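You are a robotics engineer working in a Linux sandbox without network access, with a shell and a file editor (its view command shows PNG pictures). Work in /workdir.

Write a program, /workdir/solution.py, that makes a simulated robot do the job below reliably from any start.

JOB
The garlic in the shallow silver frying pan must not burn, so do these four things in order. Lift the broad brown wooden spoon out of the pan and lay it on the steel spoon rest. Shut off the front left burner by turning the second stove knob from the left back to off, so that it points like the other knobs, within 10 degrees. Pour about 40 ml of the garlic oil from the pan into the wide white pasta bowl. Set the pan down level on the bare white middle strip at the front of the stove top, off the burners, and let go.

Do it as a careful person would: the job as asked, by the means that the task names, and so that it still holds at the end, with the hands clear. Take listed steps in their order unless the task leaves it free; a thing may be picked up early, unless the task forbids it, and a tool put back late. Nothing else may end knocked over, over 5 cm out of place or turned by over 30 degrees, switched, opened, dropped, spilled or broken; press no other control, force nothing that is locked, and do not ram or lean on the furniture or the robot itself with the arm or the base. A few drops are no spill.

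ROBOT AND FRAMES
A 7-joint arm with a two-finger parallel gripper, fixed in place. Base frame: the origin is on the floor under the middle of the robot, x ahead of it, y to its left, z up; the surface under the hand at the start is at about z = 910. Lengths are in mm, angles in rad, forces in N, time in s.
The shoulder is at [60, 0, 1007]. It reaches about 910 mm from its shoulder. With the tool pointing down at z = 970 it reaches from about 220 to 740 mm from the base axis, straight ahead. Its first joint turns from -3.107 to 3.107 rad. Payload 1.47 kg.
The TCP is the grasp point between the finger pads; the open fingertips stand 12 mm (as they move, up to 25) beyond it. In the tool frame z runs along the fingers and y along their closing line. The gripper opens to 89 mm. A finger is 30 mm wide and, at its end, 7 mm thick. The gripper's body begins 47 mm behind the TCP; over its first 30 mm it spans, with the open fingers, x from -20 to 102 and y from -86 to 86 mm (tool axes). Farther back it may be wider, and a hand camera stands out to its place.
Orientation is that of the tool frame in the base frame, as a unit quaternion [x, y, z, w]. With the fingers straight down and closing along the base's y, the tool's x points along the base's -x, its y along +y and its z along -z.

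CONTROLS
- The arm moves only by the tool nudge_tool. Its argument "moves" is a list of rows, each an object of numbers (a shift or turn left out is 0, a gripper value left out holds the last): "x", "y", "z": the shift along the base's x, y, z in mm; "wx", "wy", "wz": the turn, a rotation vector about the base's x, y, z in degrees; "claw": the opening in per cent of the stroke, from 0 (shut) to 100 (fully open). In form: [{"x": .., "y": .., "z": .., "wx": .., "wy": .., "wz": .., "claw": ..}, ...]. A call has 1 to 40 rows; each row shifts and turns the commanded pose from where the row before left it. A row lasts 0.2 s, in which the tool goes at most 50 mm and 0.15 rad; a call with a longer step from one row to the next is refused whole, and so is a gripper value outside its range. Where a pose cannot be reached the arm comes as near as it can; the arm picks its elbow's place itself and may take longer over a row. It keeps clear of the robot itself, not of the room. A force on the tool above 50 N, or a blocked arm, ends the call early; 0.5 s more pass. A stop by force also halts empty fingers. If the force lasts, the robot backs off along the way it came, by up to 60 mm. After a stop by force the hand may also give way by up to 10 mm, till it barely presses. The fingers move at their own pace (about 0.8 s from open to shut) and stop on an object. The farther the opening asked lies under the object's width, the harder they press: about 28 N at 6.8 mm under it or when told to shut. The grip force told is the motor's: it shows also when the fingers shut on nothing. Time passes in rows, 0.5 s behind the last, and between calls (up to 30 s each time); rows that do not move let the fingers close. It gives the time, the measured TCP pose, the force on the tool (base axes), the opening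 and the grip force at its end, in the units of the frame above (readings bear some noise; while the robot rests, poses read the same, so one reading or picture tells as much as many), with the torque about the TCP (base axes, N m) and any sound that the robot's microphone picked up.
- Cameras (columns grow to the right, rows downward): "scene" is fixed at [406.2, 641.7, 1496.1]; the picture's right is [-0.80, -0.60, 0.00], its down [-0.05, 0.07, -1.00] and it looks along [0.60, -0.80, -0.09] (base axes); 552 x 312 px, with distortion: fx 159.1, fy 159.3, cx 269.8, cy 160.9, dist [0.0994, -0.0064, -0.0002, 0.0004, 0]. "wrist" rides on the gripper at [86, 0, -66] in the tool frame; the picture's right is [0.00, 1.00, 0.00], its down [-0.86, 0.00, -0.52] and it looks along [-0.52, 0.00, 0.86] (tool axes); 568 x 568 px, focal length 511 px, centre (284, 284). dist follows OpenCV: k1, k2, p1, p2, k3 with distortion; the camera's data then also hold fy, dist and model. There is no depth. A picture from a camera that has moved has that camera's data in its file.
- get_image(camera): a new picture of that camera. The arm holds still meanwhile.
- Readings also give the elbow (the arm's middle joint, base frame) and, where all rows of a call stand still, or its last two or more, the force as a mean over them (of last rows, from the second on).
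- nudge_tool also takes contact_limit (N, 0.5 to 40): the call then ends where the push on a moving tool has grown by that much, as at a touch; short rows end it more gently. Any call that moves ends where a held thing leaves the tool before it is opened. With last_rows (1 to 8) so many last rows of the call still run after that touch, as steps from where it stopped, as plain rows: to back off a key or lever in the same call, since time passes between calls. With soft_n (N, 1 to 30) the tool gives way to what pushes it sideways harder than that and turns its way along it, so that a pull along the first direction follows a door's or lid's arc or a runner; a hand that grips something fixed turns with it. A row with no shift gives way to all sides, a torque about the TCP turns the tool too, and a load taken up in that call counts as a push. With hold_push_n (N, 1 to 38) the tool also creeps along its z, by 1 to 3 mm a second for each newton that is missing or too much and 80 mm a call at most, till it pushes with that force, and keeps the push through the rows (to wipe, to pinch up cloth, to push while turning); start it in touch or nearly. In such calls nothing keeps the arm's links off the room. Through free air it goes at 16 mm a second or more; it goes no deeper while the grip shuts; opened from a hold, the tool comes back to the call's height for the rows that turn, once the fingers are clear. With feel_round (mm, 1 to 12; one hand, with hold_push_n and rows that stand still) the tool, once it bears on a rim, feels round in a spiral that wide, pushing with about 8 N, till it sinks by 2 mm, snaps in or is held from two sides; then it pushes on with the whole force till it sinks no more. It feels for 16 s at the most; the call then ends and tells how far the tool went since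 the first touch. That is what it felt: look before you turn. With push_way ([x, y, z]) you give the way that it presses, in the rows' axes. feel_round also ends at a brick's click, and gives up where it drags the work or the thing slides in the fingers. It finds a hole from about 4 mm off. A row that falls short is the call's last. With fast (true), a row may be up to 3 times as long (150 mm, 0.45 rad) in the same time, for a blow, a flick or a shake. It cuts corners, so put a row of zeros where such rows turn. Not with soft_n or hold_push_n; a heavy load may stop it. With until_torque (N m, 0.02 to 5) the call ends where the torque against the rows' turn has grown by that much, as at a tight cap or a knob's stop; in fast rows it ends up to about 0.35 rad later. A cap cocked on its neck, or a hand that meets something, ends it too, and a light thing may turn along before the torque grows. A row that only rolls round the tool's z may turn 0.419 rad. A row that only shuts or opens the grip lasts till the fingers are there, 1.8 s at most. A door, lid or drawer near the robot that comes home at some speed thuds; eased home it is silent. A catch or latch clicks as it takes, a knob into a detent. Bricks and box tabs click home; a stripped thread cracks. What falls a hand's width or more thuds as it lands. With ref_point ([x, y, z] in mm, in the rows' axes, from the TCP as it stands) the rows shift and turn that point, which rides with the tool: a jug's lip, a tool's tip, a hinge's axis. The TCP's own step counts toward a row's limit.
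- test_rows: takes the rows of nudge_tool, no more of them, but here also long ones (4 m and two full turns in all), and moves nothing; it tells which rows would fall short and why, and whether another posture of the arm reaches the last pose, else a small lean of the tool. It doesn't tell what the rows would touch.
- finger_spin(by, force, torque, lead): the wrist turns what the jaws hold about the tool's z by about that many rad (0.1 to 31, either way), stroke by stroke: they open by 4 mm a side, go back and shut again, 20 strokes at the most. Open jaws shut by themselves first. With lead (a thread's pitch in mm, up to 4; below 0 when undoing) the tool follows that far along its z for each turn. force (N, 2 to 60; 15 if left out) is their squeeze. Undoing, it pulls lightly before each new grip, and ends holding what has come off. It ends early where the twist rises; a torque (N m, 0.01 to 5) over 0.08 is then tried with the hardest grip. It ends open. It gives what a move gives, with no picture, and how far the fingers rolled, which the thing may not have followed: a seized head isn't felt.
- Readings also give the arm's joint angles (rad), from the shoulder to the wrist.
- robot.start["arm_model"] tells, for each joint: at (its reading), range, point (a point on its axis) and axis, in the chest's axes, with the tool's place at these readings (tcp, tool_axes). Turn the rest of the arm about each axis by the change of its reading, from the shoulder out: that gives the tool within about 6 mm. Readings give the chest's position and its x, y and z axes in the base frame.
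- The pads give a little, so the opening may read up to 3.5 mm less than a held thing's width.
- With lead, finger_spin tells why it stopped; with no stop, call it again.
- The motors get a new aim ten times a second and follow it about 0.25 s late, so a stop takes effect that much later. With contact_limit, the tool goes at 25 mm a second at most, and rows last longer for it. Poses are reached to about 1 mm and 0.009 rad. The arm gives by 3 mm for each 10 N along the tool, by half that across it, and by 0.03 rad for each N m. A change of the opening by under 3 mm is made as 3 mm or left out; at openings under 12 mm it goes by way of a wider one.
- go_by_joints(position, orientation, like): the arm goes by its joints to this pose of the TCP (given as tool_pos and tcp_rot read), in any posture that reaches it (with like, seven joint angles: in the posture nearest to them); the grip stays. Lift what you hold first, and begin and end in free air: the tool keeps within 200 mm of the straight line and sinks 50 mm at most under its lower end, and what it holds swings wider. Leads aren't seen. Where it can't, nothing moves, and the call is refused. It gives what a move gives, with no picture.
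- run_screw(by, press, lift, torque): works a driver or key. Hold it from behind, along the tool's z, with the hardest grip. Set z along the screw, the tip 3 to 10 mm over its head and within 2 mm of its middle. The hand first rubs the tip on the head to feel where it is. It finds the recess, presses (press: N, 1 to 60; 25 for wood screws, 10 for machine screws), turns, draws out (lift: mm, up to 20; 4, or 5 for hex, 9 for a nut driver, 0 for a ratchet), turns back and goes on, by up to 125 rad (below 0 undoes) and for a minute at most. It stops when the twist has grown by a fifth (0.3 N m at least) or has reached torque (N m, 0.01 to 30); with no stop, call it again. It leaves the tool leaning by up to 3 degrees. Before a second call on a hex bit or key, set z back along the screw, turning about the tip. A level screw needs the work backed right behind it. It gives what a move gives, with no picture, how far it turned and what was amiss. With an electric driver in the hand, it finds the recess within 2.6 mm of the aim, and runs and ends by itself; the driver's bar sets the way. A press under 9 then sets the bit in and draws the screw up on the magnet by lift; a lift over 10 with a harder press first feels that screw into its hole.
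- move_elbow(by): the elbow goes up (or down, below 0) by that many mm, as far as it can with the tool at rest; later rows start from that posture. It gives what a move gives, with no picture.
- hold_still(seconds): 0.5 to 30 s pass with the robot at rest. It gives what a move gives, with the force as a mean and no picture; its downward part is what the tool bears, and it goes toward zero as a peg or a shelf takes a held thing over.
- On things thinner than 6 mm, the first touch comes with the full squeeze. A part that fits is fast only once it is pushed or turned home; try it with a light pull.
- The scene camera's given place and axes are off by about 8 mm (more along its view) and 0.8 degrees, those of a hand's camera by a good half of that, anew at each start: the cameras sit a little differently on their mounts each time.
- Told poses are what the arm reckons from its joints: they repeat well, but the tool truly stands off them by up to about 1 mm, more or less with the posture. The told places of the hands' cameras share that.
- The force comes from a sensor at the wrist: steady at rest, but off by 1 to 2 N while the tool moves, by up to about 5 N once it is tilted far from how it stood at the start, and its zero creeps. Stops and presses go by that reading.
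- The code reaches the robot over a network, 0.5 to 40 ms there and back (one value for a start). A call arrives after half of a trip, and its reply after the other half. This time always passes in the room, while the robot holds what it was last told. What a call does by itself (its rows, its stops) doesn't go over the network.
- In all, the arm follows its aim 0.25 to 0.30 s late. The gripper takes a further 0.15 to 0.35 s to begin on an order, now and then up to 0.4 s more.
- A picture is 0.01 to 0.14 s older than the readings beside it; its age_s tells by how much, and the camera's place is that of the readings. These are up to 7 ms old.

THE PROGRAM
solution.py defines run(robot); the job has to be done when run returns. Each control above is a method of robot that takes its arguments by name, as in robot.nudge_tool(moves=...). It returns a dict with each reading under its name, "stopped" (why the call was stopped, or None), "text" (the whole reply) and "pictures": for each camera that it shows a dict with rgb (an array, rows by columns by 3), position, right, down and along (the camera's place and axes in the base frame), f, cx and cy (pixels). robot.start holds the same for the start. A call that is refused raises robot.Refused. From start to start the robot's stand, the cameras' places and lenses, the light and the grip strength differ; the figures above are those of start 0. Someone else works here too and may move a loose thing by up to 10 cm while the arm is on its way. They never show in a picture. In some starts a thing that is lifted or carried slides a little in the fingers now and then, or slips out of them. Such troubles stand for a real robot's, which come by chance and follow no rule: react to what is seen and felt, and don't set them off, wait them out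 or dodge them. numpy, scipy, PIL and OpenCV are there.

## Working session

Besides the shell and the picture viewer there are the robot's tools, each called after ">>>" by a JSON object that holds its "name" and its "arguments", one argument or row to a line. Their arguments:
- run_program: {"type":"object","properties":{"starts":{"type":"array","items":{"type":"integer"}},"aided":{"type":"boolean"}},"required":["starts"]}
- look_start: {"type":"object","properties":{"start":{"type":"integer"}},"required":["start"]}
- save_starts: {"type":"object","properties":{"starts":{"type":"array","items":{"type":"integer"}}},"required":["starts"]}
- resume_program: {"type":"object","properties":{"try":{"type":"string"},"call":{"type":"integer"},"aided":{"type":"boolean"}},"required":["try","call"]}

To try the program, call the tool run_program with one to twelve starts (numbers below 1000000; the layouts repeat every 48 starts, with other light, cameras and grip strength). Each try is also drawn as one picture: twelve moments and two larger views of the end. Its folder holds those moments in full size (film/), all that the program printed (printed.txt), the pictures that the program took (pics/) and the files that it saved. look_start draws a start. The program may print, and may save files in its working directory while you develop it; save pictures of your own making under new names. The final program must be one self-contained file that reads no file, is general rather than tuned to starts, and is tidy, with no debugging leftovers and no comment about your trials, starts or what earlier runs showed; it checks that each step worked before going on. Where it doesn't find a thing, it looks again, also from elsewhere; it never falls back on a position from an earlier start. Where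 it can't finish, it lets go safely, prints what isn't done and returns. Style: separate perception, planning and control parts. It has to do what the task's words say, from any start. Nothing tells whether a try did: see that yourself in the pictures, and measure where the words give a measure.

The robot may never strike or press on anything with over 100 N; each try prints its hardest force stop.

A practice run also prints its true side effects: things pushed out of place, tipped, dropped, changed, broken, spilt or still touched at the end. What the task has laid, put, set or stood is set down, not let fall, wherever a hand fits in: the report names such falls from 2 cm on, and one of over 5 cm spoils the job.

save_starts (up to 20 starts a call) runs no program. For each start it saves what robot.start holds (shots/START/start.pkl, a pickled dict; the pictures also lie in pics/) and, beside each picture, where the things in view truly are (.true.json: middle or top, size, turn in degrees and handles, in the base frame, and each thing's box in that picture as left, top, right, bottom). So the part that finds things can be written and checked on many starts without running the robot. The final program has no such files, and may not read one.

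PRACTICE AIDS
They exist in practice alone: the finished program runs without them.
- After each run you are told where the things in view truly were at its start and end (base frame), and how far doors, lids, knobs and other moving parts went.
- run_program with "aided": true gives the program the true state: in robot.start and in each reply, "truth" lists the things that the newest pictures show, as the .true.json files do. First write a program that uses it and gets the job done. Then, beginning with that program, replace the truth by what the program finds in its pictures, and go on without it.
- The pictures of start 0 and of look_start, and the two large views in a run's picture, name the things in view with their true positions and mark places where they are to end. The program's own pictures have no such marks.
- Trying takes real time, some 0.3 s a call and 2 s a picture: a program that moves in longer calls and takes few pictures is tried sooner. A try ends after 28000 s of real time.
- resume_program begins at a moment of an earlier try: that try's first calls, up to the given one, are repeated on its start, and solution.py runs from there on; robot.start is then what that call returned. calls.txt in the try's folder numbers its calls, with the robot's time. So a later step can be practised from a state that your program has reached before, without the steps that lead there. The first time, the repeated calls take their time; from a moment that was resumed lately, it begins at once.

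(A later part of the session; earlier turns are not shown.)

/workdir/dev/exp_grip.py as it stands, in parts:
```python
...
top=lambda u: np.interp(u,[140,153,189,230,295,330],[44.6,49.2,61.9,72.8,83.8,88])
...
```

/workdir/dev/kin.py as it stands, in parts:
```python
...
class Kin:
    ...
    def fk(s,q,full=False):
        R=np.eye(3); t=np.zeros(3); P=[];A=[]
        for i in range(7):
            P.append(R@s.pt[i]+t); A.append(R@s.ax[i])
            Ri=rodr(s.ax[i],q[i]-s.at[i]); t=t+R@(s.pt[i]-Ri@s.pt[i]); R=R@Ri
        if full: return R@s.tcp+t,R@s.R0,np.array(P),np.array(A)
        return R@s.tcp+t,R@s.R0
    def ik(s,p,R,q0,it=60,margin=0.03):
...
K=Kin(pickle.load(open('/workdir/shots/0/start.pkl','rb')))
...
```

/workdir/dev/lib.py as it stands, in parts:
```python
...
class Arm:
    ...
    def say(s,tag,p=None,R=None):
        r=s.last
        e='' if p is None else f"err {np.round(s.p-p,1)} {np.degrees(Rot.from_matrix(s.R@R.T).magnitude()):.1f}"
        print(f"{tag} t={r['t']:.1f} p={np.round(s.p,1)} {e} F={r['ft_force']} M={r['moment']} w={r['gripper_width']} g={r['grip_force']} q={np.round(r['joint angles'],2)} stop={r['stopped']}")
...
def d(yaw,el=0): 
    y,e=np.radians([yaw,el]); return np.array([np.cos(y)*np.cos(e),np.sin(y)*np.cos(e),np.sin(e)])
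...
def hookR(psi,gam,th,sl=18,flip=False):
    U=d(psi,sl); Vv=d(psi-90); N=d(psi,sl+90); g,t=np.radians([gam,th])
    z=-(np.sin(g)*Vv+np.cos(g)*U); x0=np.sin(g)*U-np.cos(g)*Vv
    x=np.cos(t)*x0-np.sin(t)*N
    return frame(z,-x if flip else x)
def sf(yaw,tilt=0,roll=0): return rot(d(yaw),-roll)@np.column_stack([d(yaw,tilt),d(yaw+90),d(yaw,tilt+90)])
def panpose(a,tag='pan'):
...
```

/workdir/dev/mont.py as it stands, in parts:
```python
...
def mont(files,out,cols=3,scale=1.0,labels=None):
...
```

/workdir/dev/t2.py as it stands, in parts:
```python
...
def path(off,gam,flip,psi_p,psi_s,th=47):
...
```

View /workdir/runs/026_start0/film.png

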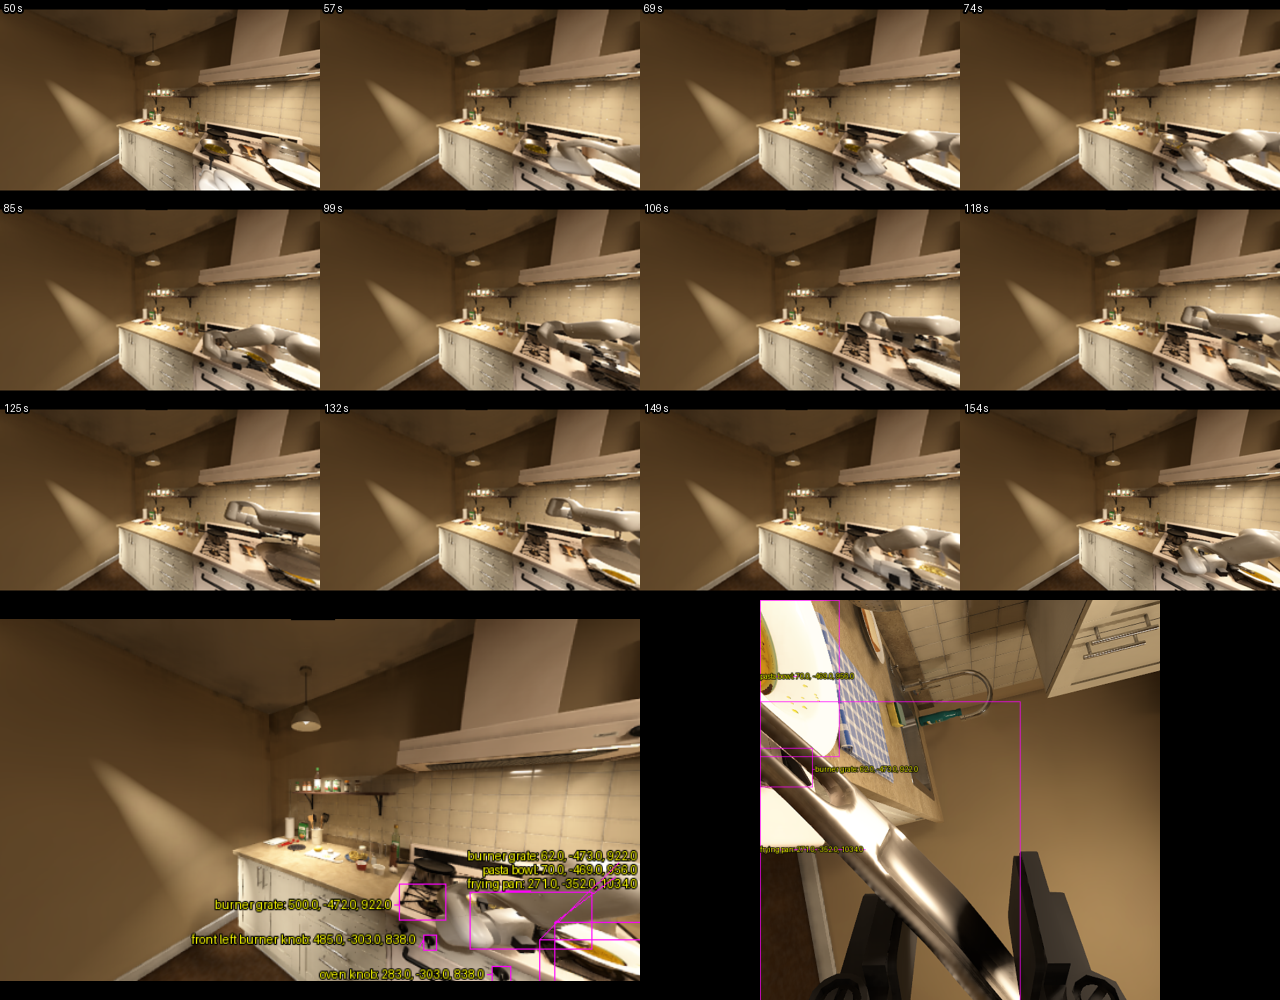

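```bash
cd /workdir; ls runs/026_start0 runs/026_start0/pics runs/026_start0/film; head -c 1500 runs/026_start0/printed.txt
```

```text
runs/026_start0:
calls.txt
film
film.png
pics
printed.txt
solution.py

runs/026_start0/film:
00_50s.png
01_57s.png
02_69s.png
03_74s.png
04_85s.png
05_99s.png
06_106s.png
07_118s.png
08_125s.png
09_132s.png
10_149s.png
11_154s.png

runs/026_start0/pics:
069_wrist.json
069_wrist.png
107_wrist.json
107_wrist.png
w 44.01969584508089 sl 20.180934605592018 th 55.72505684555793
 t=64.3 w=52.4 g=0.1  in t=67.3 w=52.4 g=0.0    pan o=[ 497. -476.  933.] yaw=152.0 pitch=0.5 tilt=0 tcp in pan=[213.7  -6.1  67.6]
twist t=68.8 w=52.4 g=0.0  claw t=71.0 w=42.0 g=15.3    pan o=[ 497. -477.  934.] yaw=152.0 pitch=0.1 tilt=0 tcp in pan=[213.1  -7.5  64.6]
claw t=72.2 w=40.8 g=23.8    pan o=[ 497. -477.  935.] yaw=152.0 pitch=-0.3 tilt=1 tcp in pan=[212.9  -7.6  64.9]
lift t=74.2 w=40.8 g=24.2    pan o=[ 501. -480.  981.] yaw=152.0 pitch=-6.4 tilt=7 tcp in pan=[213.   -7.1  64.3]
lift t=76.6 w=40.8 g=24.4    pan o=[ 503. -480. 1030.] yaw=152.0 pitch=-6.7 tilt=7 tcp in pan=[213.   -6.7  64.1]
  pan o=[ 503. -480. 1030.] yaw=152.0 pitch=-6.7 tilt=7 tcp in pan=[213.   -6.7  64.1]
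 t=85.2 w=40.8 g=23.6    pan o=[ 301. -400. 1003.] yaw=100.0 pitch=0.5 tilt=2 tcp in pan=[212.8  -6.2  65. ]
 t=89.1 w=40.8 g=24.4    pan o=[ 113. -334. 1005.] yaw=71.0 pitch=-0.3 tilt=1 tcp in pan=[213.1  -8.3  64.5]
 t=92.6 w=40.8 g=24.1    pan o=[ 112. -327.  993.] yaw=69.0 pitch=9.6 tilt=9 tcp in pan=[212.9  -6.1  64.7]
 t=97.3 w=40.8 g=24.1    pan o=[ 112. -327. 1018.] yaw=70.0 pitch=19.9 tilt=20 tcp in pan=[213.   -6.8  64.6]
 t=101.9 w=40.8 g=24.2    pan o=[ 111. -328. 1043.] yaw=70.0 pitch=29.9 tilt=30 tcp in pan=[212.5  -7.5  64.5]
 t=105.5 w=33.5 g=27.7    pan o=[ 103. -353. 1071.] yaw=70.0 pitch=27.7 tilt=27 tcp in pan=[216.1  -7.6  65.4]
 t=110.2 w=19.6 g=26.1    pan o=[  80. -383. 1113.] yaw=66.0 pitch=21.4 tilt=2
```

```bash
cd /workdir; python3 dev/mont.py /tmp/m.png 2 1 runs/026_start0/pics/069_wrist.png runs/026_start0/pics/107_wrist.png runs/026_start0/film/09_132s.png runs/026_start0/film/11_154s.png; cat dev/mont.py
```

```text
import sys,cv2,numpy as np
def mont(files,out,cols=3,scale=1.0,labels=None):
    ims=[]
    for i,f in enumerate(files):
        im=cv2.imread(f) if isinstance(f,str) else f
        im=cv2.resize(im,None,fx=scale,fy=scale,interpolation=cv2.INTER_AREA if scale<1 else cv2.INTER_CUBIC)
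        lab=labels[i] if labels else (f[-32:] if isinstance(f,str) else str(i))
        cv2.putText(im,lab,(3,12),0,0.4,(0,255,0),1)
        ims.append(im)
    h=max(i.shape[0] for i in ims);w=max(i.shape[1] for i in ims)
    rows=(len(ims)+cols-1)//cols
    M=np.zeros((rows*h,cols*w,3),np.uint8)
    for k,im in enumerate(ims):
        M[k//cols*h:k//cols*h+im.shape[0],k%cols*w:k%cols*w+im.shape[1]]=im
    cv2.imwrite(out,M)
if __name__=='__main__':
    mont(sys.argv[4:],sys.argv[1],int(sys.argv[2]),float(sys.argv[3]))
```

View /tmp/m.png

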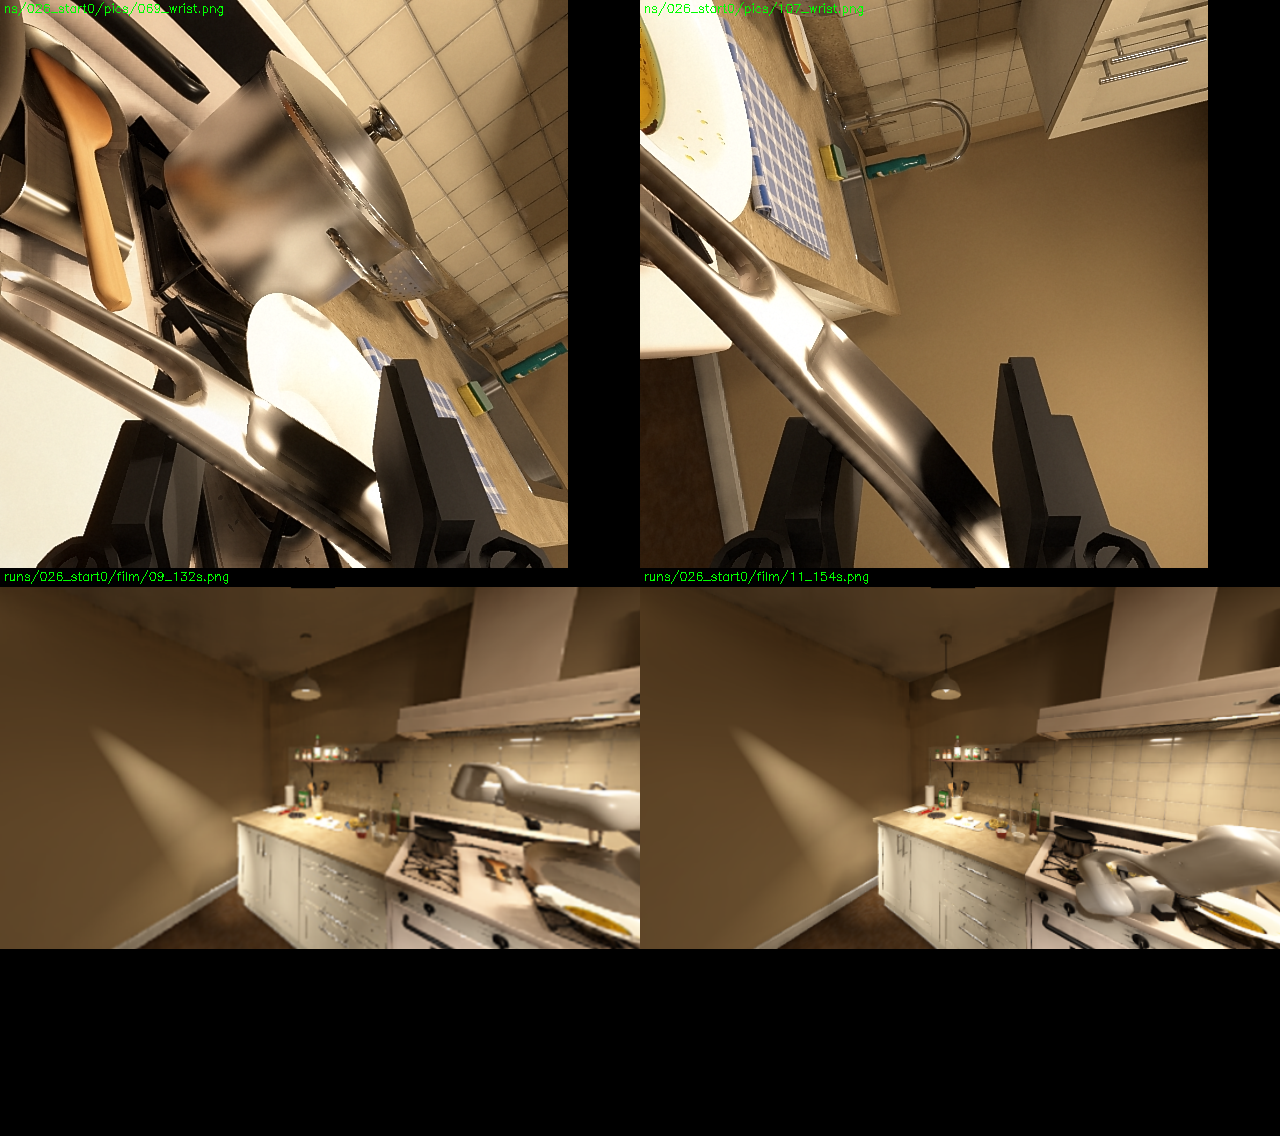

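```bash
cd /workdir; python3 - <<'EOF'
import cv2,numpy as np,sys
sys.path.insert(0,'dev')
from mont import mont
ims=[cv2.imread(f'runs/026_start0/film/{n}.png')[130:330,400:640] for n in ('05_99s','06_106s','07_118s','08_125s','09_132s','10_149s')]
mont(ims,'/tmp/m.png',3,2.0)
EOF
tail -n 30 runs/026_start0/calls.txt | cut -c1-200; cat dev/kin.py
```

```text
53 79.1 s hold_still
54 79.1 s get_image
55 85.2 s nudge_tool
56 89.1 s nudge_tool
57 92.6 s nudge_tool
58 94.1 s hold_still
59 97.3 s nudge_tool
60 98.8 s hold_still
61 101.9 s nudge_tool
62 103.5 s hold_still
63 105.5 s nudge_tool
64 107.0 s hold_still
65 110.2 s nudge_tool
66 111.7 s hold_still
67 116.8 s nudge_tool
68 118.3 s hold_still
69 124.7 s nudge_tool
70 126.2 s hold_still
71 128.6 s nudge_tool
72 130.1 s hold_still
73 131.6 s nudge_tool
74 133.2 s hold_still
75 134.9 s nudge_tool
76 136.4 s hold_still
77 139.2 s nudge_tool
78 143.2 s nudge_tool
79 146.3 s nudge_tool
80 149.5 s nudge_tool
81 153.8 s nudge_tool
82 153.8 s get_image
import numpy as np,pickle
from scipy.spatial.transform import Rotation as Rot
from scipy.optimize import least_squares
from lib import *
def rodr(a,t):
    K=np.array([[0,-a[2],a[1]],[a[2],0,-a[0]],[-a[1],a[0],0]]); return np.eye(3)+np.sin(t)*K+(1-np.cos(t))*K@K
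class Kin:
    def __init__(s,start):
        m=start['arm_model']; c=np.array(start['chest position'])
        s.at=np.array(m['at']); s.lim=np.array(m['range']); s.pt=np.array(m['point'])+c; s.ax=np.array([unit(a) for a in m['axis']])
        s.tcp=np.array(m['tcp'])+c; s.R0=Rot.from_matrix(np.array(m['tool_axes']).T).as_matrix()
    def fk(s,q,full=False):
        R=np.eye(3); t=np.zeros(3); P=[];A=[]
        for i in range(7):
            P.append(R@s.pt[i]+t); A.append(R@s.ax[i])
            Ri=rodr(s.ax[i],q[i]-s.at[i]); t=t+R@(s.pt[i]-Ri@s.pt[i]); R=R@Ri
        if full: return R@s.tcp+t,R@s.R0,np.array(P),np.array(A)
        return R@s.tcp+t,R@s.R0
    def ik(s,p,R,q0,it=60,margin=0.03):
        q=np.array(q0,float)
        for _ in range(it):
            pc,Rc,P,A=s.fk(q,True)
            e=np.r_[(p-pc)/300,Rot.from_matrix(R@Rc.T).as_rotvec()]
            if np.abs(e).max()<3e-4: return q,True
            J=np.vstack([np.cross(A,pc-P).T/300,A.T])
            free=np.ones(7,bool)
            for _ in range(3):
                Jf=J*free; dq=Jf.T@np.linalg.solve(Jf@Jf.T+1e-3*np.eye(6),e)
                dq*=min(1,0.4/np.abs(dq).max())
                bad=free&((q+dq<s.lim[:,0]+margin)|(q+dq>s.lim[:,1]-margin))
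                if not bad.any(): break
                free&=~bad
            q=np.clip(q+dq,s.lim[:,0]+margin,s.lim[:,1]-margin)
        return q,False
K=Kin(pickle.load(open('/workdir/shots/0/start.pkl','rb')))
if __name__=='__main__':
    np.set_printoptions(precision=2,suppress=True,linewidth=200)
    print(K.fk([-1.98,-1.57,1.6,1.82,0.37,1.42,2.92]))
    print(K.fk(np.zeros(7),True))
    print(K.fk([0,0,0,1,0,0,0],True))
```

View /tmp/m.png

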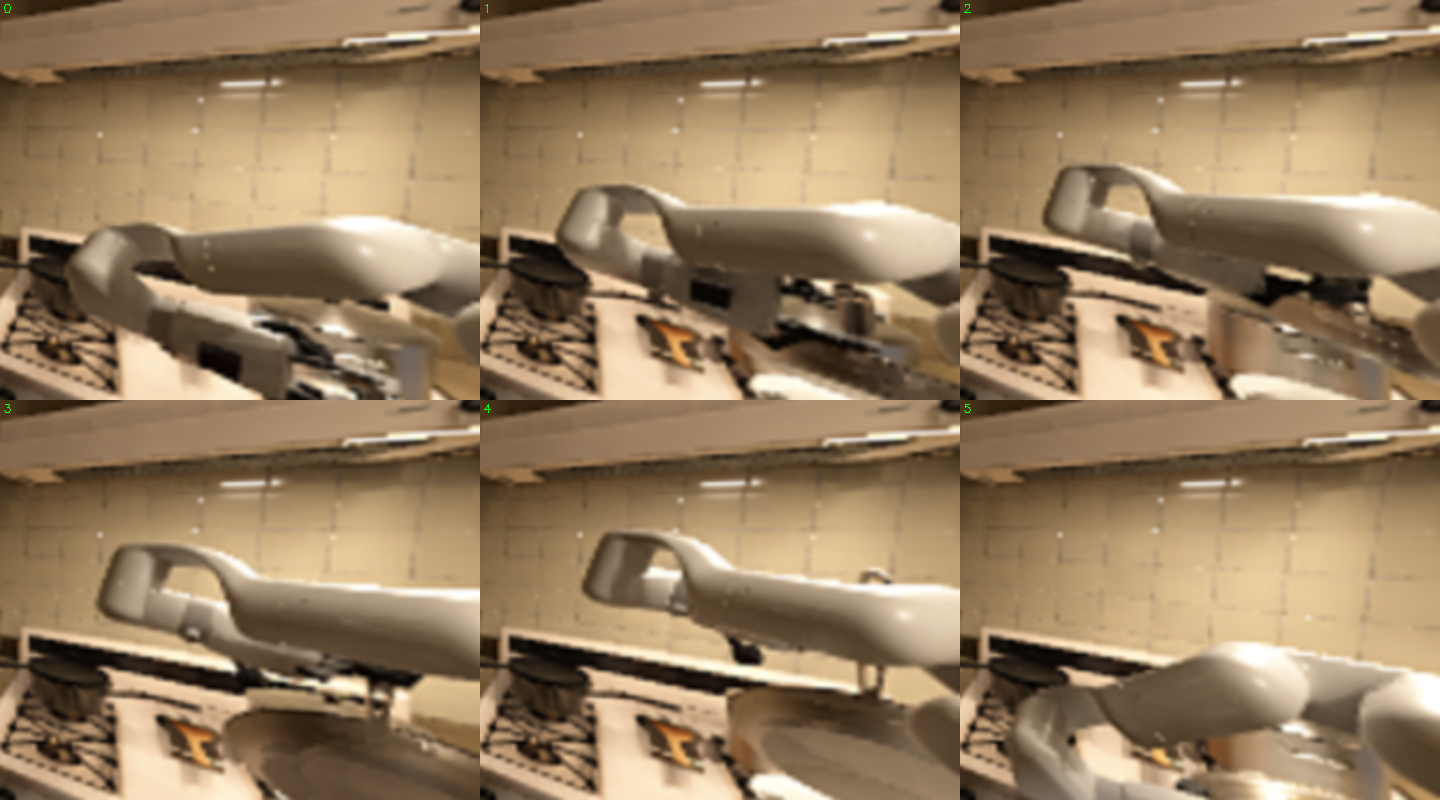

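```bash
cd /workdir; cat > solution.py <<'EOF'
import sys; sys.path.insert(0,'/workdir/dev')
from exp_grip import *
from kin import *
def run(robot):
    a=Arm(robot); a.say('s'); o,S=panpose(a)
    q=np.array(a.last['joint angles']); p,R,P,A=K.fk(q,True)
    print(P.round(0),A.round(2),a.last['elbow'])
    for u in (250,290,333):
        t=o+S@[u,0,top(u)]; d=t-P[4]; print(u,t.round(0),'dist to J5 axis',np.linalg.norm(d-A[4]*(d@A[4])).round(0),'along',(d@A[4]).round(0))
EOF
```

```text
(no output)
```

>>> {"name": "resume_program", "arguments": {
  "try": "026_start0",
  "call": 64,
  "aided": true
}}

```text
start 0: the program ran to its end; ended at 107 s after 0 calls; force stops 0; side effects: frying pan is still touched; picture: runs/027_start0/film.png
truly, at the start (base frame, mm): wooden spoon middle [369.0, -452.0, 985.0], turned 147.0 degrees; spoon rest middle [252.0, -711.0, 930.0], turned -91.0 degrees; front left burner knob middle [485.0, -303.0, 838.0], turned to 90.0 degrees (shut 0.0, open 165.0); frying pan middle [408.0, -429.0, 978.0], turned 152.0 degrees; pasta bowl middle [62.0, -469.0, 956.0], turned 180.0 degrees; stove middle strip top [281.0, -435.0, 914.0], turned 180.0 degrees; burner grate middle [62.0, -472.0, 922.0], turned 180.0 degrees; stock pot lid middle [62.0, -699.0, 1094.0], turned -90.0 degrees; stock pot middle [62.0, -699.0, 1003.0], turned -90.0 degrees; burner grate middle [62.0, -696.0, 922.0], turned 0.0 degrees; oven knob middle [283.0, -303.0, 838.0], turned to 0.0 degrees (shut 0.0, open 265.0); burner grate middle [500.0, -472.0, 922.0], turned -180.0 degrees
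truly, at the end (base frame, mm): wooden spoon middle [248.0, -663.0, 943.0], turned 89.0 degrees; spoon rest middle [252.0, -711.0, 930.0], turned -91.0 degrees; front left burner knob middle [485.0, -303.0, 838.0], turned to -0.0 degrees (shut 0.0, open 165.0); frying pan middle [127.0, -288.0, 1157.0], turned 70.0 degrees; pasta bowl middle [62.0, -469.0, 956.0], turned 180.0 degrees; stove middle strip top [281.0, -435.0, 914.0], turned 180.0 degrees; burner grate middle [62.0, -472.0, 922.0], turned -180.0 degrees; oven knob middle [283.0, -303.0, 838.0], turned to 0.0 degrees (shut 0.0, open 265.0)
truly, parts that move: front left burner knob turns from 0 (shut) to 165 (open) degrees: 90 at the start, -0 to 90 on the way, -0 at the end; oven knob turns from 0 (shut) to 265 (open) degrees: 0 at the start, 0 to 0 on the way, 0 at the end; back left burner knob turns from 0 (shut) to 165 (open) degrees: 0 at the start, 0 to 0 on the way, 0 at the end
s t=107.0 p=[ 165.5 -204.7 1229.4]  F=[-1.2, 2.1, -13.7] M=[0.97, -0.75, 0.51] w=33.5 g=26.7 q=[-0.42  0.07 -0.18  1.74 -0.79  2.77  0.77] stop=None
  pan o=[ 103. -353. 1071.] yaw=70.0 pitch=27.7 tilt=27 tcp in pan=[216.1  -7.7  65.6]
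[[  60.    0. 1007.]
 [  60.    0. 1007.]
 [  80.   -9. 1299.]
 [ 123.  -38. 1295.]
 [ 414. -234. 1290.]
 [ 414. -234. 1290.]
 [ 307. -253. 1233.]] [[ 0.    0.    1.  ]
 [ 0.4   0.91  0.  ]
 [ 0.07 -0.03  1.  ]
 [ 0.56  0.83 -0.01]
 [ 0.81 -0.54 -0.24]
 [ 0.25  0.67 -0.7 ]
 [-0.95  0.32 -0.03]] [123.1, -38.1, 1295.0]
250 [ 167. -179. 1255.] dist to J5 axis 129.0 along -221.0
290 [ 178. -148. 1279.] dist to J5 axis 92.0 along -234.0
333 [ 190. -115. 1304.] dist to J5 axis 54.0 along -249.0
```

```bash
cd /workdir/dev; cat > t3.py <<'EOF'
from kin import *
from exp_grip import bot,top
np.set_printoptions(precision=2,suppress=True,linewidth=200)
SH=[(0,0),(0,-100),(50,0),(100,-50),(50,-50)]
def segd(X,a,b):
    ab=b-a; t=np.clip((X-a)@ab/(ab@ab+1e-9),0,1); return np.linalg.norm(X-a-t[:,None]*ab,axis=1)
ang=np.radians(np.arange(0,360,15))
PAN=np.vstack([[[u,0,top(u)-4] for u in range(140,340,12)],np.c_[135*np.cos(ang),135*np.sin(ang),46+0*ang],np.c_[100*np.cos(ang),100*np.sin(ang),0*ang]])
PR=np.r_[np.full(17,12),np.zeros(48)]
def caps(q):
    p,R,P,A=K.fk(q,True); k=P[4]-A[4]*300
    return [(np.array([60,0,700.]),P[1],70),(P[1],P[2],58),(P[2],P[3],60),(P[3],k,58),(k,P[4],50),(P[4],P[6],50)]
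def clear(q,o,S):
    X=o+PAN@S.T
    return min((segd(X,a,b)-r-PR).min() for a,b,r in caps(q))
def hand(q):
    p,R,P,A=K.fk(q,True)
    X=p+np.array([[x,y,z] for x in(-30,30,100) for y in(-45,45) for z in(-50,-90)]+[[0,0,0],[0,0,-140],[0,70,-50],[0,-70,-50]])@R.T
    return min((segd(X,a,b)-r).min() for a,b,r in caps(q)[:5])
def marg(q): return np.minimum(q-K.lim[:,0],K.lim[:,1]-q).min()
def grip(u=213,gam=88,th=44):
    R=hookR(0,gam,th,sl=15,flip=True); return np.array([u,0,65.])-R[:,2]*7,R
def follow(q,way,G):
    out=[];g,Rg=G
    for w0,w1 in zip(way,way[1:]):
        w0=np.array(w0,float);w1=np.array(w1,float)
        n=int(max(np.linalg.norm((w1-w0)[:3])/40,np.abs(w1-w0)[3:].max()/8))+1
        c=1e9;m=9;h=1e9
        for t in np.arange(1,n+1)/n:
            w=w0+(w1-w0)*t; S=sf(w[3],w[4]); o=w[:3]-S@[-135,0,46]
            q,ok=K.ik(o+S@g,S@Rg,q)
            if not ok: return None
            c=min(c,clear(q,o,S)); m=min(m,marg(q)); h=min(h,hand(q))
        out.append((c,m,h,q))
    return out
def lipof(c,psi,t=0): return list(np.array(c)+sf(psi,t)@[-135,0,46])+[psi,t]
if __name__=='__main__':
  for gam in (88,72):
   G=grip(gam=gam)
   for psi in (50,60,70,80,90,100):
    for j3 in (-1.2,-0.8,-0.4,0,0.4,0.8):
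        res=[]
        for sh in SH:
            s=np.r_[sh,0]; S=sf(152); o=np.array([497,-477,934])+s
            q,ok=K.ik(o+S@G[0],S@G[1],[-0.4-j3,-0.3,j3,2.6,-1.6,1.4,1.2])
            L=np.array([61.5,-469,0])+s
            way=[lipof(o,152),lipof(o+[0,0,90],152),lipof(np.array([300,-420,1024])+s,100),list(L+[0,0,1060]-25*d(psi))+[min(psi,60),10],list(L+[0,0,1015]-15*d(psi))+[psi,30],list(L+[0,0,1015])+[psi,55]]
            r=follow(q,way,G) if ok else None
            res.append('   fail      ' if r is None else f"{min(x[0] for x in r[:3]):4.0f} {r[3][0]:4.0f} {r[4][0]:4.0f} {min(x[1] for x in r):.1f} {min(x[2] for x in r):3.0f}")
        print(gam,psi,j3,' | '.join(res),q[2].round(2))
EOF
time python3 t3.py
```

```text
88 50 -1.2   14    6   38 0.3  41 |    fail       |    fail       |    fail       |    fail       -1.2
88 50 -0.8   10  -22    7 0.2  28 |    fail       |    fail       |    fail       |    fail       -0.92
88 50 -0.4   25  -54  -28 0.1   8 |    fail       |    fail       |    fail       |    fail       -0.46
88 50 0   42  -30  -43 0.1 -12 |    fail       |    fail       |    fail       |    fail       -0.01
88 50 0.4   50  -24  -46 0.0 -24 |    fail       |    fail       |    fail       |    fail       0.44
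88 50 0.8   52  -24  -46 0.0 -17 |    fail       |    fail       |    fail       |    fail       0.91
88 60 -1.2   54   34   47 0.5  58 |    fail       |   38   31   56 0.5  55 |    fail       |   46   44   83 0.5  56 -1.2
88 60 -0.8   47    8   16 0.4  42 |    fail       |   28   -2   17 0.3  38 |    fail       |   30   21   57 0.4  50 -0.92
88 60 -0.4   51  -12  -14 0.3  29 |    fail       |   35  -34  -25 0.2  19 |    fail       |   22  -16   17 0.3  30 -0.46
88 60 0   60  -17  -43 0.2  16 |    fail       |   50  -28  -58 0.1  -3 |    fail       |   28  -54  -17 0.1   9 -0.01
88 60 0.4   67   -4  -48 0.0  -6 |    fail       |   57   -5  -53 0.0 -15 |    fail       |   37  -50  -24 0.1  -7 0.44
88 60 0.8   71   16  -45 0.0 -17 |    fail       |   60   -6  -54 0.0 -15 |    fail       |   40  -47  -27 0.1 -20 0.91
88 70 -1.2   53   32   36 0.5  56 |   71   81   87 0.7  75 |   36   42   61 0.5  57 |   13   34   86 0.4  48 |   44   56   87 0.6  63 -1.2
88 70 -0.8   46   15   13 0.4  44 |   60   67   87 0.6  68 |   26   16   21 0.4  43 |   -5   12   62 0.4  37 |   28   34   62 0.5  51 -0.92
88 70 -0.4   50    9    2 0.4  37 |   40   39   64 0.5  51 |   33   -2   -7 0.3  31 |  -23  -17   20 0.3  17 |   20   10   24 0.4  35 -0.46
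88 70 0   59    5   -7 0.4  33 |   29   19   37 0.4  38 |   48   -9  -29 0.3  22 |   -7  -34  -22 0.2   2 |   26   -8   -8 0.3  24 -0.01
88 70 0.4   66    2  -16 0.3  26 |   28    1    6 0.3  24 |   55   -5  -45 0.1   7 |    4  -30  -45 0.1 -24 |   35  -22  -48 0.2   5 0.44
88 70 0.8   70    1  -46 0.1  11 |   31  -31  -44 0.2   0 |   58   12  -55 0.0 -14 |    5  -28  -48 0.0 -28 |   37   -7  -52 0.1 -13 0.91
88 80 -1.2   51   11  -57 0.1  -8 |   69   87   87 0.7  74 |   34   31   19 0.5  51 |   11   46   87 0.4  47 |   42   67   85 0.6  62 -1.2
88 80 -0.8   44    5  -19 0.3  28 |   58   71   87 0.6  67 |   24   13    8 0.4  41 |   -8   25   66 0.3  36 |   26   45   55 0.5  50 -0.92
88 80 -0.4   49   16    7 0.4  41 |   38   50   73 0.5  51 |   31   14    7 0.4  33 |  -29    1   34 0.2  16 |   17   26   38 0.4  34 -0.46
88 80 0   58   26   22 0.4  35 |   27   35   67 0.4  37 |   46   14    6 0.3  20 |  -13   -0    9 0.1  -1 |   24   19   28 0.3  24 -0.01
88 80 0.4   65   29   39 0.3  28 |   26   25   61 0.3  22 |   54   14    6 0.3  14 |   -3  -12  -27 0.0 -25 |   33   14   17 0.2   2 0.44
88 80 0.8   69   29   68 0.3  24 |   29   11   46 0.2  -2 |   56   15    5 0.2  12 |   -4  -11  -26 0.0 -30 |   35   -3  -28 0.1  -5 0.91
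88 90 -1.2   50    9  -47 0.0 -18 |   67  -14  -11 0.3  29 |   32   49   87 0.5  55 |    8   18   16 0.4  45 |   39   69   87 0.5  61 -1.2
88 90 -0.8   43   -6  -40 0.1  -8 |   56    5   10 0.4  40 |   21   -0  -44 0.1  10 |  -11   28   45 0.3  34 |   23    6   -4 0.4  37 -0.92
88 90 -0.4   48    9    0 0.4  39 |   36   55   76 0.5  50 |   29   16    9 0.3  32 |  -35    8   46 0.2  14 |   13   32   44 0.4  32 -0.46
88 90 0   57   37   46 0.4  34 |   25   41   87 0.4  35 |   45   30   36 0.3  18 |  -19   11   47 0.1  -5 |   22   28   62 0.3  22 -0.01
88 90 0.4   64   40   87 0.3  27 |   25   31   87 0.3  21 |   52   32   63 0.2  12 |  -14   17   48 0.1 -20 |   31   27   80 0.2   0 0.44
88 90 0.8   68   41   87 0.3  24 |   28   28   87 0.2  -4 |   54   39   87 0.2  12 |  -12   16   49 0.0 -30 |   33   28   87 0.1  -7 0.91
88 100 -1.2   48   56   87 0.3  58 |   64   87   87 0.5  72 |   29   53   87 0.5  54 |    6  -24  -60 0.1  -3 |   37   66   87 0.5  59 -1.2
88 100 -0.8   41  -25  -54 0.0 -16 |   54  -16   14 0.3  30 |   18  -10  -55 0.1  -2 |  -14   -3  -11 0.3  33 |   20  -35  -46 0.1   6 -0.92
88 100 -0.4   47  -14  -13 0.3  31 |   33   55   83 0.5  48 |   28    4   -0 0.3  30 |  -41    6   53 0.2  12 |   10   32   45 0.4  31 -0.46
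88 100 0   56   44   66 0.4  33 |   23   41   87 0.4  34 |   44   38   59 0.3  17 |  -26   13   85 0.1  -8 |   21   30   87 0.3  20 -0.01
88 100 0.4   64   47   87 0.3  26 |   24   33   87 0.3  19 |   51   38   87 0.2  11 |  -21   21   87 0.0 -21 |   29   35   87 0.2  -2 0.44
88 100 0.8   67   48   87 0.3  22 |   26   32   87 0.2  -6 |   53   38   87 0.2  11 |  -21   21   87 0.0 -25 |   31   34   87 0.1  -9 0.91
72 50 -1.2    fail       |    fail       |    fail       |    fail       |    fail       -1.38
72 50 -0.8    fail       |    fail       |    fail       |    fail       |    fail       -0.94
72 50 -0.4    fail       |    fail       |    fail       |    fail       |    fail       -0.51
72 50 0    fail       |    fail       |    fail       |    fail       |    fail       -0.08
72 50 0.4    fail       |    fail       |    fail       |    fail       |    fail       0.36
72 50 0.8    fail       |    fail       |    fail       |    fail       |    fail       0.81
72 60 -1.2   66   23   25 0.5  56 |    fail       |   51   29   37 0.5  54 |    fail       |    fail       -1.38
72 60 -0.8   67   16   14 0.5  51 |    fail       |   50   11   15 0.4  49 |    fail       |    fail       -0.94
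72 60 -0.4   69    9    0 0.4  44 |    fail       |   55   -4  -10 0.3  38 |    fail       |    fail       -0.51
72 60 0   72    5  -12 0.3  37 |    fail       |   62  -10  -33 0.2  24 |    fail       |    fail       -0.08
72 60 0.4   77    3  -30 0.2  25 |    fail       |   71   -4  -45 0.1   3 |    fail       |    fail       0.36
72 60 0.8   85   18  -56 0.1  -6 |    fail       |   77   13  -44 0.1  -9 |    fail       |    fail       0.81
72 70 -1.2   65   16    3 0.4  44 |   87   87   87 0.7  81 |   50   29   31 0.6  60 |   41   51   79 0.6  65 |   66   70   85 0.8  79 -1.38
72 70 -0.8   66   18    8 0.5  48 |   72   65   77 0.7  78 |   49   20   17 0.5  52 |   29   34   56 0.6  58 |   51   43   50 0.6  65 -0.94
72 70 -0.4   68   21   12 0.5  50 |   62   52   62 0.7  68 |   53   16    7 0.4  47 |   20   18   27 0.5  43 |   46   30   32 0.5  55 -0.51
72 70 0   71   23   15 0.5  50 |   55   43   51 0.6  59 |   61   13   -0 0.4  42 |   21    3    1 0.4  31 |   47   20   17 0.5  46 -0.08
72 70 0.4   77   27   19 0.4  48 |   51   33   38 0.5  50 |   69   10   -9 0.3  33 |   28  -12  -30 0.2  13 |   52   11   -0 0.3  34 0.36
72 70 0.8   84   33   17 0.3  37 |   50   19   14 0.4  33 |   75    8  -53 0.1  11 |   31  -14  -52 0.1  -8 |   56   -3  -34 0.2  16 0.81
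72 80 -1.2   63    7  -55 0.1  -0 |   87   87   86 0.5  71 |   49   12  -51 0.1  -1 |   39   61   76 0.6  67 |   64   76   42 0.4  56 -1.38
72 80 -0.8   64    8  -14 0.3  33 |   71   43   51 0.6  68 |   47   15   -1 0.4  43 |   27   45   53 0.6  57 |   49   30   31 0.6  59 -0.94
72 80 -0.4   67   21   14 0.5  52 |   60   59   68 0.7  68 |   51   23   15 0.5  50 |   17   31   40 0.4  42 |   44   39   40 0.5  54 -0.51
72 80 0   71   39   37 0.5  55 |   54   54   77 0.6  58 |   59   31   26 0.4  44 |   18   25   32 0.3  29 |   45   38   46 0.5  46 -0.08
72 80 0.4   76   46   63 0.4  47 |   49   48   86 0.5  49 |   68   34   39 0.4  32 |   25   19   23 0.2  11 |   50   35   52 0.4  32 0.36
72 80 0.8   83   57   87 0.4  36 |   49   40   87 0.4  31 |   74   34   66 0.3  24 |   27   16   -5 0.1 -10 |   54   29   57 0.3  14 0.81
72 90 -1.2   62    0  -56 0.0  -8 |   87   87   87 0.6  81 |   47   14  -54 0.0 -18 |   36   54   87 0.6  66 |   63   79   87 0.7  79 -1.38
72 90 -0.8   63  -13  -46 0.1   6 |   69   13   20 0.5  51 |   45   -0  -41 0.2  18 |   24   16   12 0.5  49 |   47    1  -10 0.4  38 -0.94
72 90 -0.4   66   12    8 0.4  49 |   59   60   71 0.7  67 |   50   19   13 0.5  49 |   14   36   46 0.4  41 |   42   39   42 0.5  53 -0.51
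72 90 0   70   45   55 0.5  55 |   52   60   87 0.6  57 |   58   40   47 0.4  42 |   14   32   62 0.3  28 |   43   48   71 0.4  44 -0.08
72 90 0.4   76   55   87 0.4  45 |   48   54   87 0.5  47 |   67   46   80 0.4  30 |   21   33   78 0.2   9 |   48   47   87 0.3  30 0.36
72 90 0.8   83   63   87 0.4  35 |   47   47   87 0.3  29 |   73   46   87 0.3  23 |   23   32   87 0.1 -13 |   52   44   87 0.3  12 0.81
72 100 -1.2   61  -38  -47 0.1  -8 |   87   87   87 0.3  81 |   45   -1  -43 0.0 -27 |   33   61   87 0.6  65 |   61   78   87 0.4  78 -1.38
72 100 -0.8   62  -38  -47 0.1  -7 |   68    4   30 0.4  45 |   44  -21  -46 0.1 -10 |   21  -16  -28 0.3  28 |   45  -34  -36 0.2  19 -0.94
72 100 -0.4   65   -6    0 0.4  42 |   58   59   82 0.7  66 |   48    5    4 0.4  46 |   10   36   48 0.4  39 |   40   34   43 0.5  52 -0.51
72 100 0   69   48   70 0.5  54 |   51   61   87 0.6  56 |   57   46   64 0.4  41 |   11   33   87 0.3  26 |   41   50   87 0.4  43 -0.08
72 100 0.4   76   60   87 0.4  44 |   47   56   87 0.5  46 |   66   53   87 0.3  28 |   18   37   87 0.2   7 |   47   51   87 0.3  28 0.36
72 100 0.8   83   71   87 0.4  34 |   46   50   87 0.3  27 |   72   55   87 0.3  22 |   19   40   87 0.1 -16 |   51   49   87 0.2  10 0.81
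real	0m20.273s
user	0m18.685s
sys	0m0.227s
```

```bash
cd /workdir/dev; cat > t4.py <<'EOF'
from t3 import *
for gam in (75,):
   G=grip(gam=gam)
   for psi in (90,100,110,120,130):
    for j3 in (-0.3,0,0.4):
      for pm,tm in ((70,12),(psi-15,18)):
        res=[]
        for sh in SH:
            s=np.r_[sh,0]; S=sf(152); o=np.array([497,-477,934])+s
            q,ok=K.ik(o+S@G[0],S@G[1],[-0.4-j3,-0.3,j3,2.6,-1.6,1.4,1.2])
            L=np.array([61.5,-469,0])+s
            way=[lipof(o,152),lipof(o+[0,15,90],152),lipof(np.array([300,-430,1024])+s,115),list(L+[60,0,1040]-25*d(pm))+[pm,tm],list(L+[0,0,1015]-15*d(psi))+[psi,28],list(L+[0,0,1015])+[psi,55]]
            r=follow(q,way,G) if ok else None
            res.append('   fail      ' if r is None else f"{min(x[0] for x in r[:2]):3.0f} {r[2][0]:3.0f} {r[3][0]:3.0f} {r[4][0]:3.0f} {min(x[1] for x in r):.1f} {min(x[2] for x in r):3.0f}")
        print(gam,psi,j3,pm,' | '.join(res),q[2].round(2))
EOF
time python3 t4.py
```

```text
75 90 -0.3 70  89  75  24  18 0.5  54 |  89  70  69  77 0.7  70 |  89  62  29  19 0.5  54 |  89  34  47  47 0.5  48 |  89  56  47  47 0.6  57 -0.39
75 90 -0.3 75  89  51  25  19 0.5  54 |  89  61  66  77 0.7  70 |  89  43  29  19 0.5  50 |  89  29  44  46 0.5  52 |  89  44  47  46 0.6  57 -0.39
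75 90 0 70  89  76  51  52 0.5  59 |  89  66  70  89 0.6  64 |  89  66  46  44 0.5  51 |  89  34  43  57 0.4  39 |  89  56  56  67 0.5  52 -0.06
75 90 0 75  89  51  47  53 0.5  53 |  89  56  72  89 0.6  66 |  89  43  42  43 0.5  47 |  89  23  40  57 0.4  42 |  89  40  50  67 0.5  52 -0.06
75 90 0.4 70  89  81  63  89 0.5  54 |  89  61  67  89 0.5  56 |  89  74  54  78 0.4  39 |  89  40  41  71 0.3  24 |  89  59  54  89 0.4  42 0.38
75 90 0.4 75  89  51  61  89 0.5  53 |  89  49  80  89 0.6  60 |  89  46  46  78 0.4  43 |  89  21  35  71 0.3  31 |  89  37  53  89 0.5  44 0.38
75 100 -0.3 70  89  75  12  17 0.4  52 |  89  70  71  89 0.7  70 |  89  62  20  18 0.5  54 |  89  34  52  55 0.5  48 |  89  56  47  53 0.6  57 -0.39
75 100 -0.3 85  89  56  13  18 0.4  52 |  89  74  72  89 0.7  77 |  89  54  20  18 0.5  54 |  89  54  51  54 0.6  64 |  89  60  47  53 0.6  66 -0.39
75 100 0 70  89  76  54  69 0.5  59 |  89  66  74  89 0.6  64 |  89  66  52  62 0.5  51 |  89  34  49  83 0.4  39 |  89  56  61  89 0.5  52 -0.06
75 100 0 85  89  59  53  66 0.6  63 |  89  78  89  89 0.7  79 |  89  55  51  60 0.6  59 |  89  51  61  82 0.6  60 |  89  60  67  89 0.7  66 -0.06
75 100 0.4 70  89  81  68  89 0.5  54 |  89  61  72  89 0.5  56 |  89  74  61  89 0.4  39 |  89  40  47  89 0.3  24 |  89  59  59  89 0.4  42 0.38
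75 100 0.4 85  89  66  84  89 0.6  71 |  89  83  89  89 0.7  80 |  89  56  73  89 0.6  61 |  89  47  72  89 0.6  55 |  89  61  88  89 0.7  67 0.38
75 110 -0.3 70  89  75   7  33 0.4  48 |  89  70  73  89 0.5  70 |  89  62   9  20 0.4  50 |  89  34  53  66 0.5  48 |  89  56  47  69 0.5  57 -0.39
75 110 -0.3 95  89  51  17  37 0.4  53 |  89  80  80  89 0.5  80 |  89  56  12  23 0.4  52 |  89  66  56  66 0.7  71 |  89  65  52  70 0.5  71 -0.39
75 110 0 70  89  76  55  88 0.4  59 |  89  66  75  89 0.5  64 |  89  66  56  78 0.5  51 |  89  34  50  89 0.4  39 |  89  56  63  89 0.5  52 -0.06
75 110 0 95  89  63  57  87 0.4  71 |  89  89  89  89 0.5  81 |  89  63  58  77 0.5  68 |  89  70  79  89 0.6  74 |  89  75  82  89 0.5  78 -0.06
75 110 0.4 70  89  81  72  89 0.4  54 |  89  61  72  89 0.5  56 |  89  74  64  89 0.4  39 |  89  40  50  89 0.3  24 |  89  59  62  89 0.4  42 0.38
75 110 0.4 95  89  86  89  89 0.4  81 |  89  89  89  89 0.5  81 |  89  76  89  89 0.5  80 |  89  77  89  89 0.6  79 |  89  89  89  89 0.5  81 0.38
75 120 -0.3 70  89  75   4  89 0.2  46 |  89  70  74  89 0.4  70 |  89  62   4  55 0.3  48 |  89  34  55  89 0.5  48 |  89  56  47  89 0.4  57 -0.39
75 120 -0.3 105  89  37  17  89 0.2  55 |  89  87  89  89 0.4  81 |  89  48  19  62 0.3  55 |  89  70  61  89 0.5  75 |  89  65  58  89 0.4  74 -0.39
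75 120 0 70  89  76  56  89 0.3  59 |  89  66  77  89 0.4  64 |  89  66  58  89 0.3  51 |  89  34  53  89 0.4  39 |  89  56  65  89 0.4  52 -0.06
75 120 0 105  89  66  70  89 0.3  78 |  89  89  89  89 0.4  81 |  89  68  67  89 0.3  77 |  89  87  89  89 0.5  81 |  89  89  89  89 0.4  81 -0.06
75 120 0.4 70  89  81  74  89 0.3  54 |  89  61  74  89 0.4  56 |  89  74  68  89 0.3  39 |  89  40  52  89 0.3  24 |  89  59  64  89 0.4  42 0.38
75 120 0.4 105  89  89  89  89 0.3  81 |  89  89  89  89 0.4  81 |  89  89  89  89 0.3  81 |  89  89  89  89 0.4  81 |  89  89  89  89 0.4  81 0.38
75 130 -0.3 70  89  75   1  89 0.0  44 |  89  70  74  89 0.3  70 |  89  62   1  89 0.2  46 |  89  34  55  89 0.3  48 |  89  56  46  89 0.2  57 -0.39
75 130 -0.3 115  89  32  85  89 0.0  64 |  89  89  89  89 0.3  81 |  89  37  43  89 0.2  63 |  89  73  83  89 0.3  80 |  89  70  89  89 0.3  80 -0.39
75 130 0 70  89  76  55  89 0.1  59 |  89  66  78  89 0.3  64 |  89  66  59  89 0.2  51 |  89  34  54  89 0.3  39 |  89  56  67  89 0.3  52 -0.06
75 130 0 115  89  79  89  89 0.0  80 |  89  89  89  89 0.3  81 |  89  77  89  89 0.2  80 |  89  89  89  89 0.3  81 |  89  89  89  89 0.3  81 -0.06
75 130 0.4 70  89  81  75  89 0.1  54 |  89  61  76  89 0.4  56 |  89  74  70  89 0.2  39 |  89  40  54  89 0.3  24 |  89  59  65  89 0.3  42 0.38
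75 130 0.4 115  89  89  89  89 0.1  81 |  89  89  89  89 0.3  81 |  89  89  89  89 0.2  81 |  89  89  89  89 0.3  81 |  89  89  89  89 0.3  81 0.38
real	0m7.534s
user	0m7.209s
sys	0m0.073s
```

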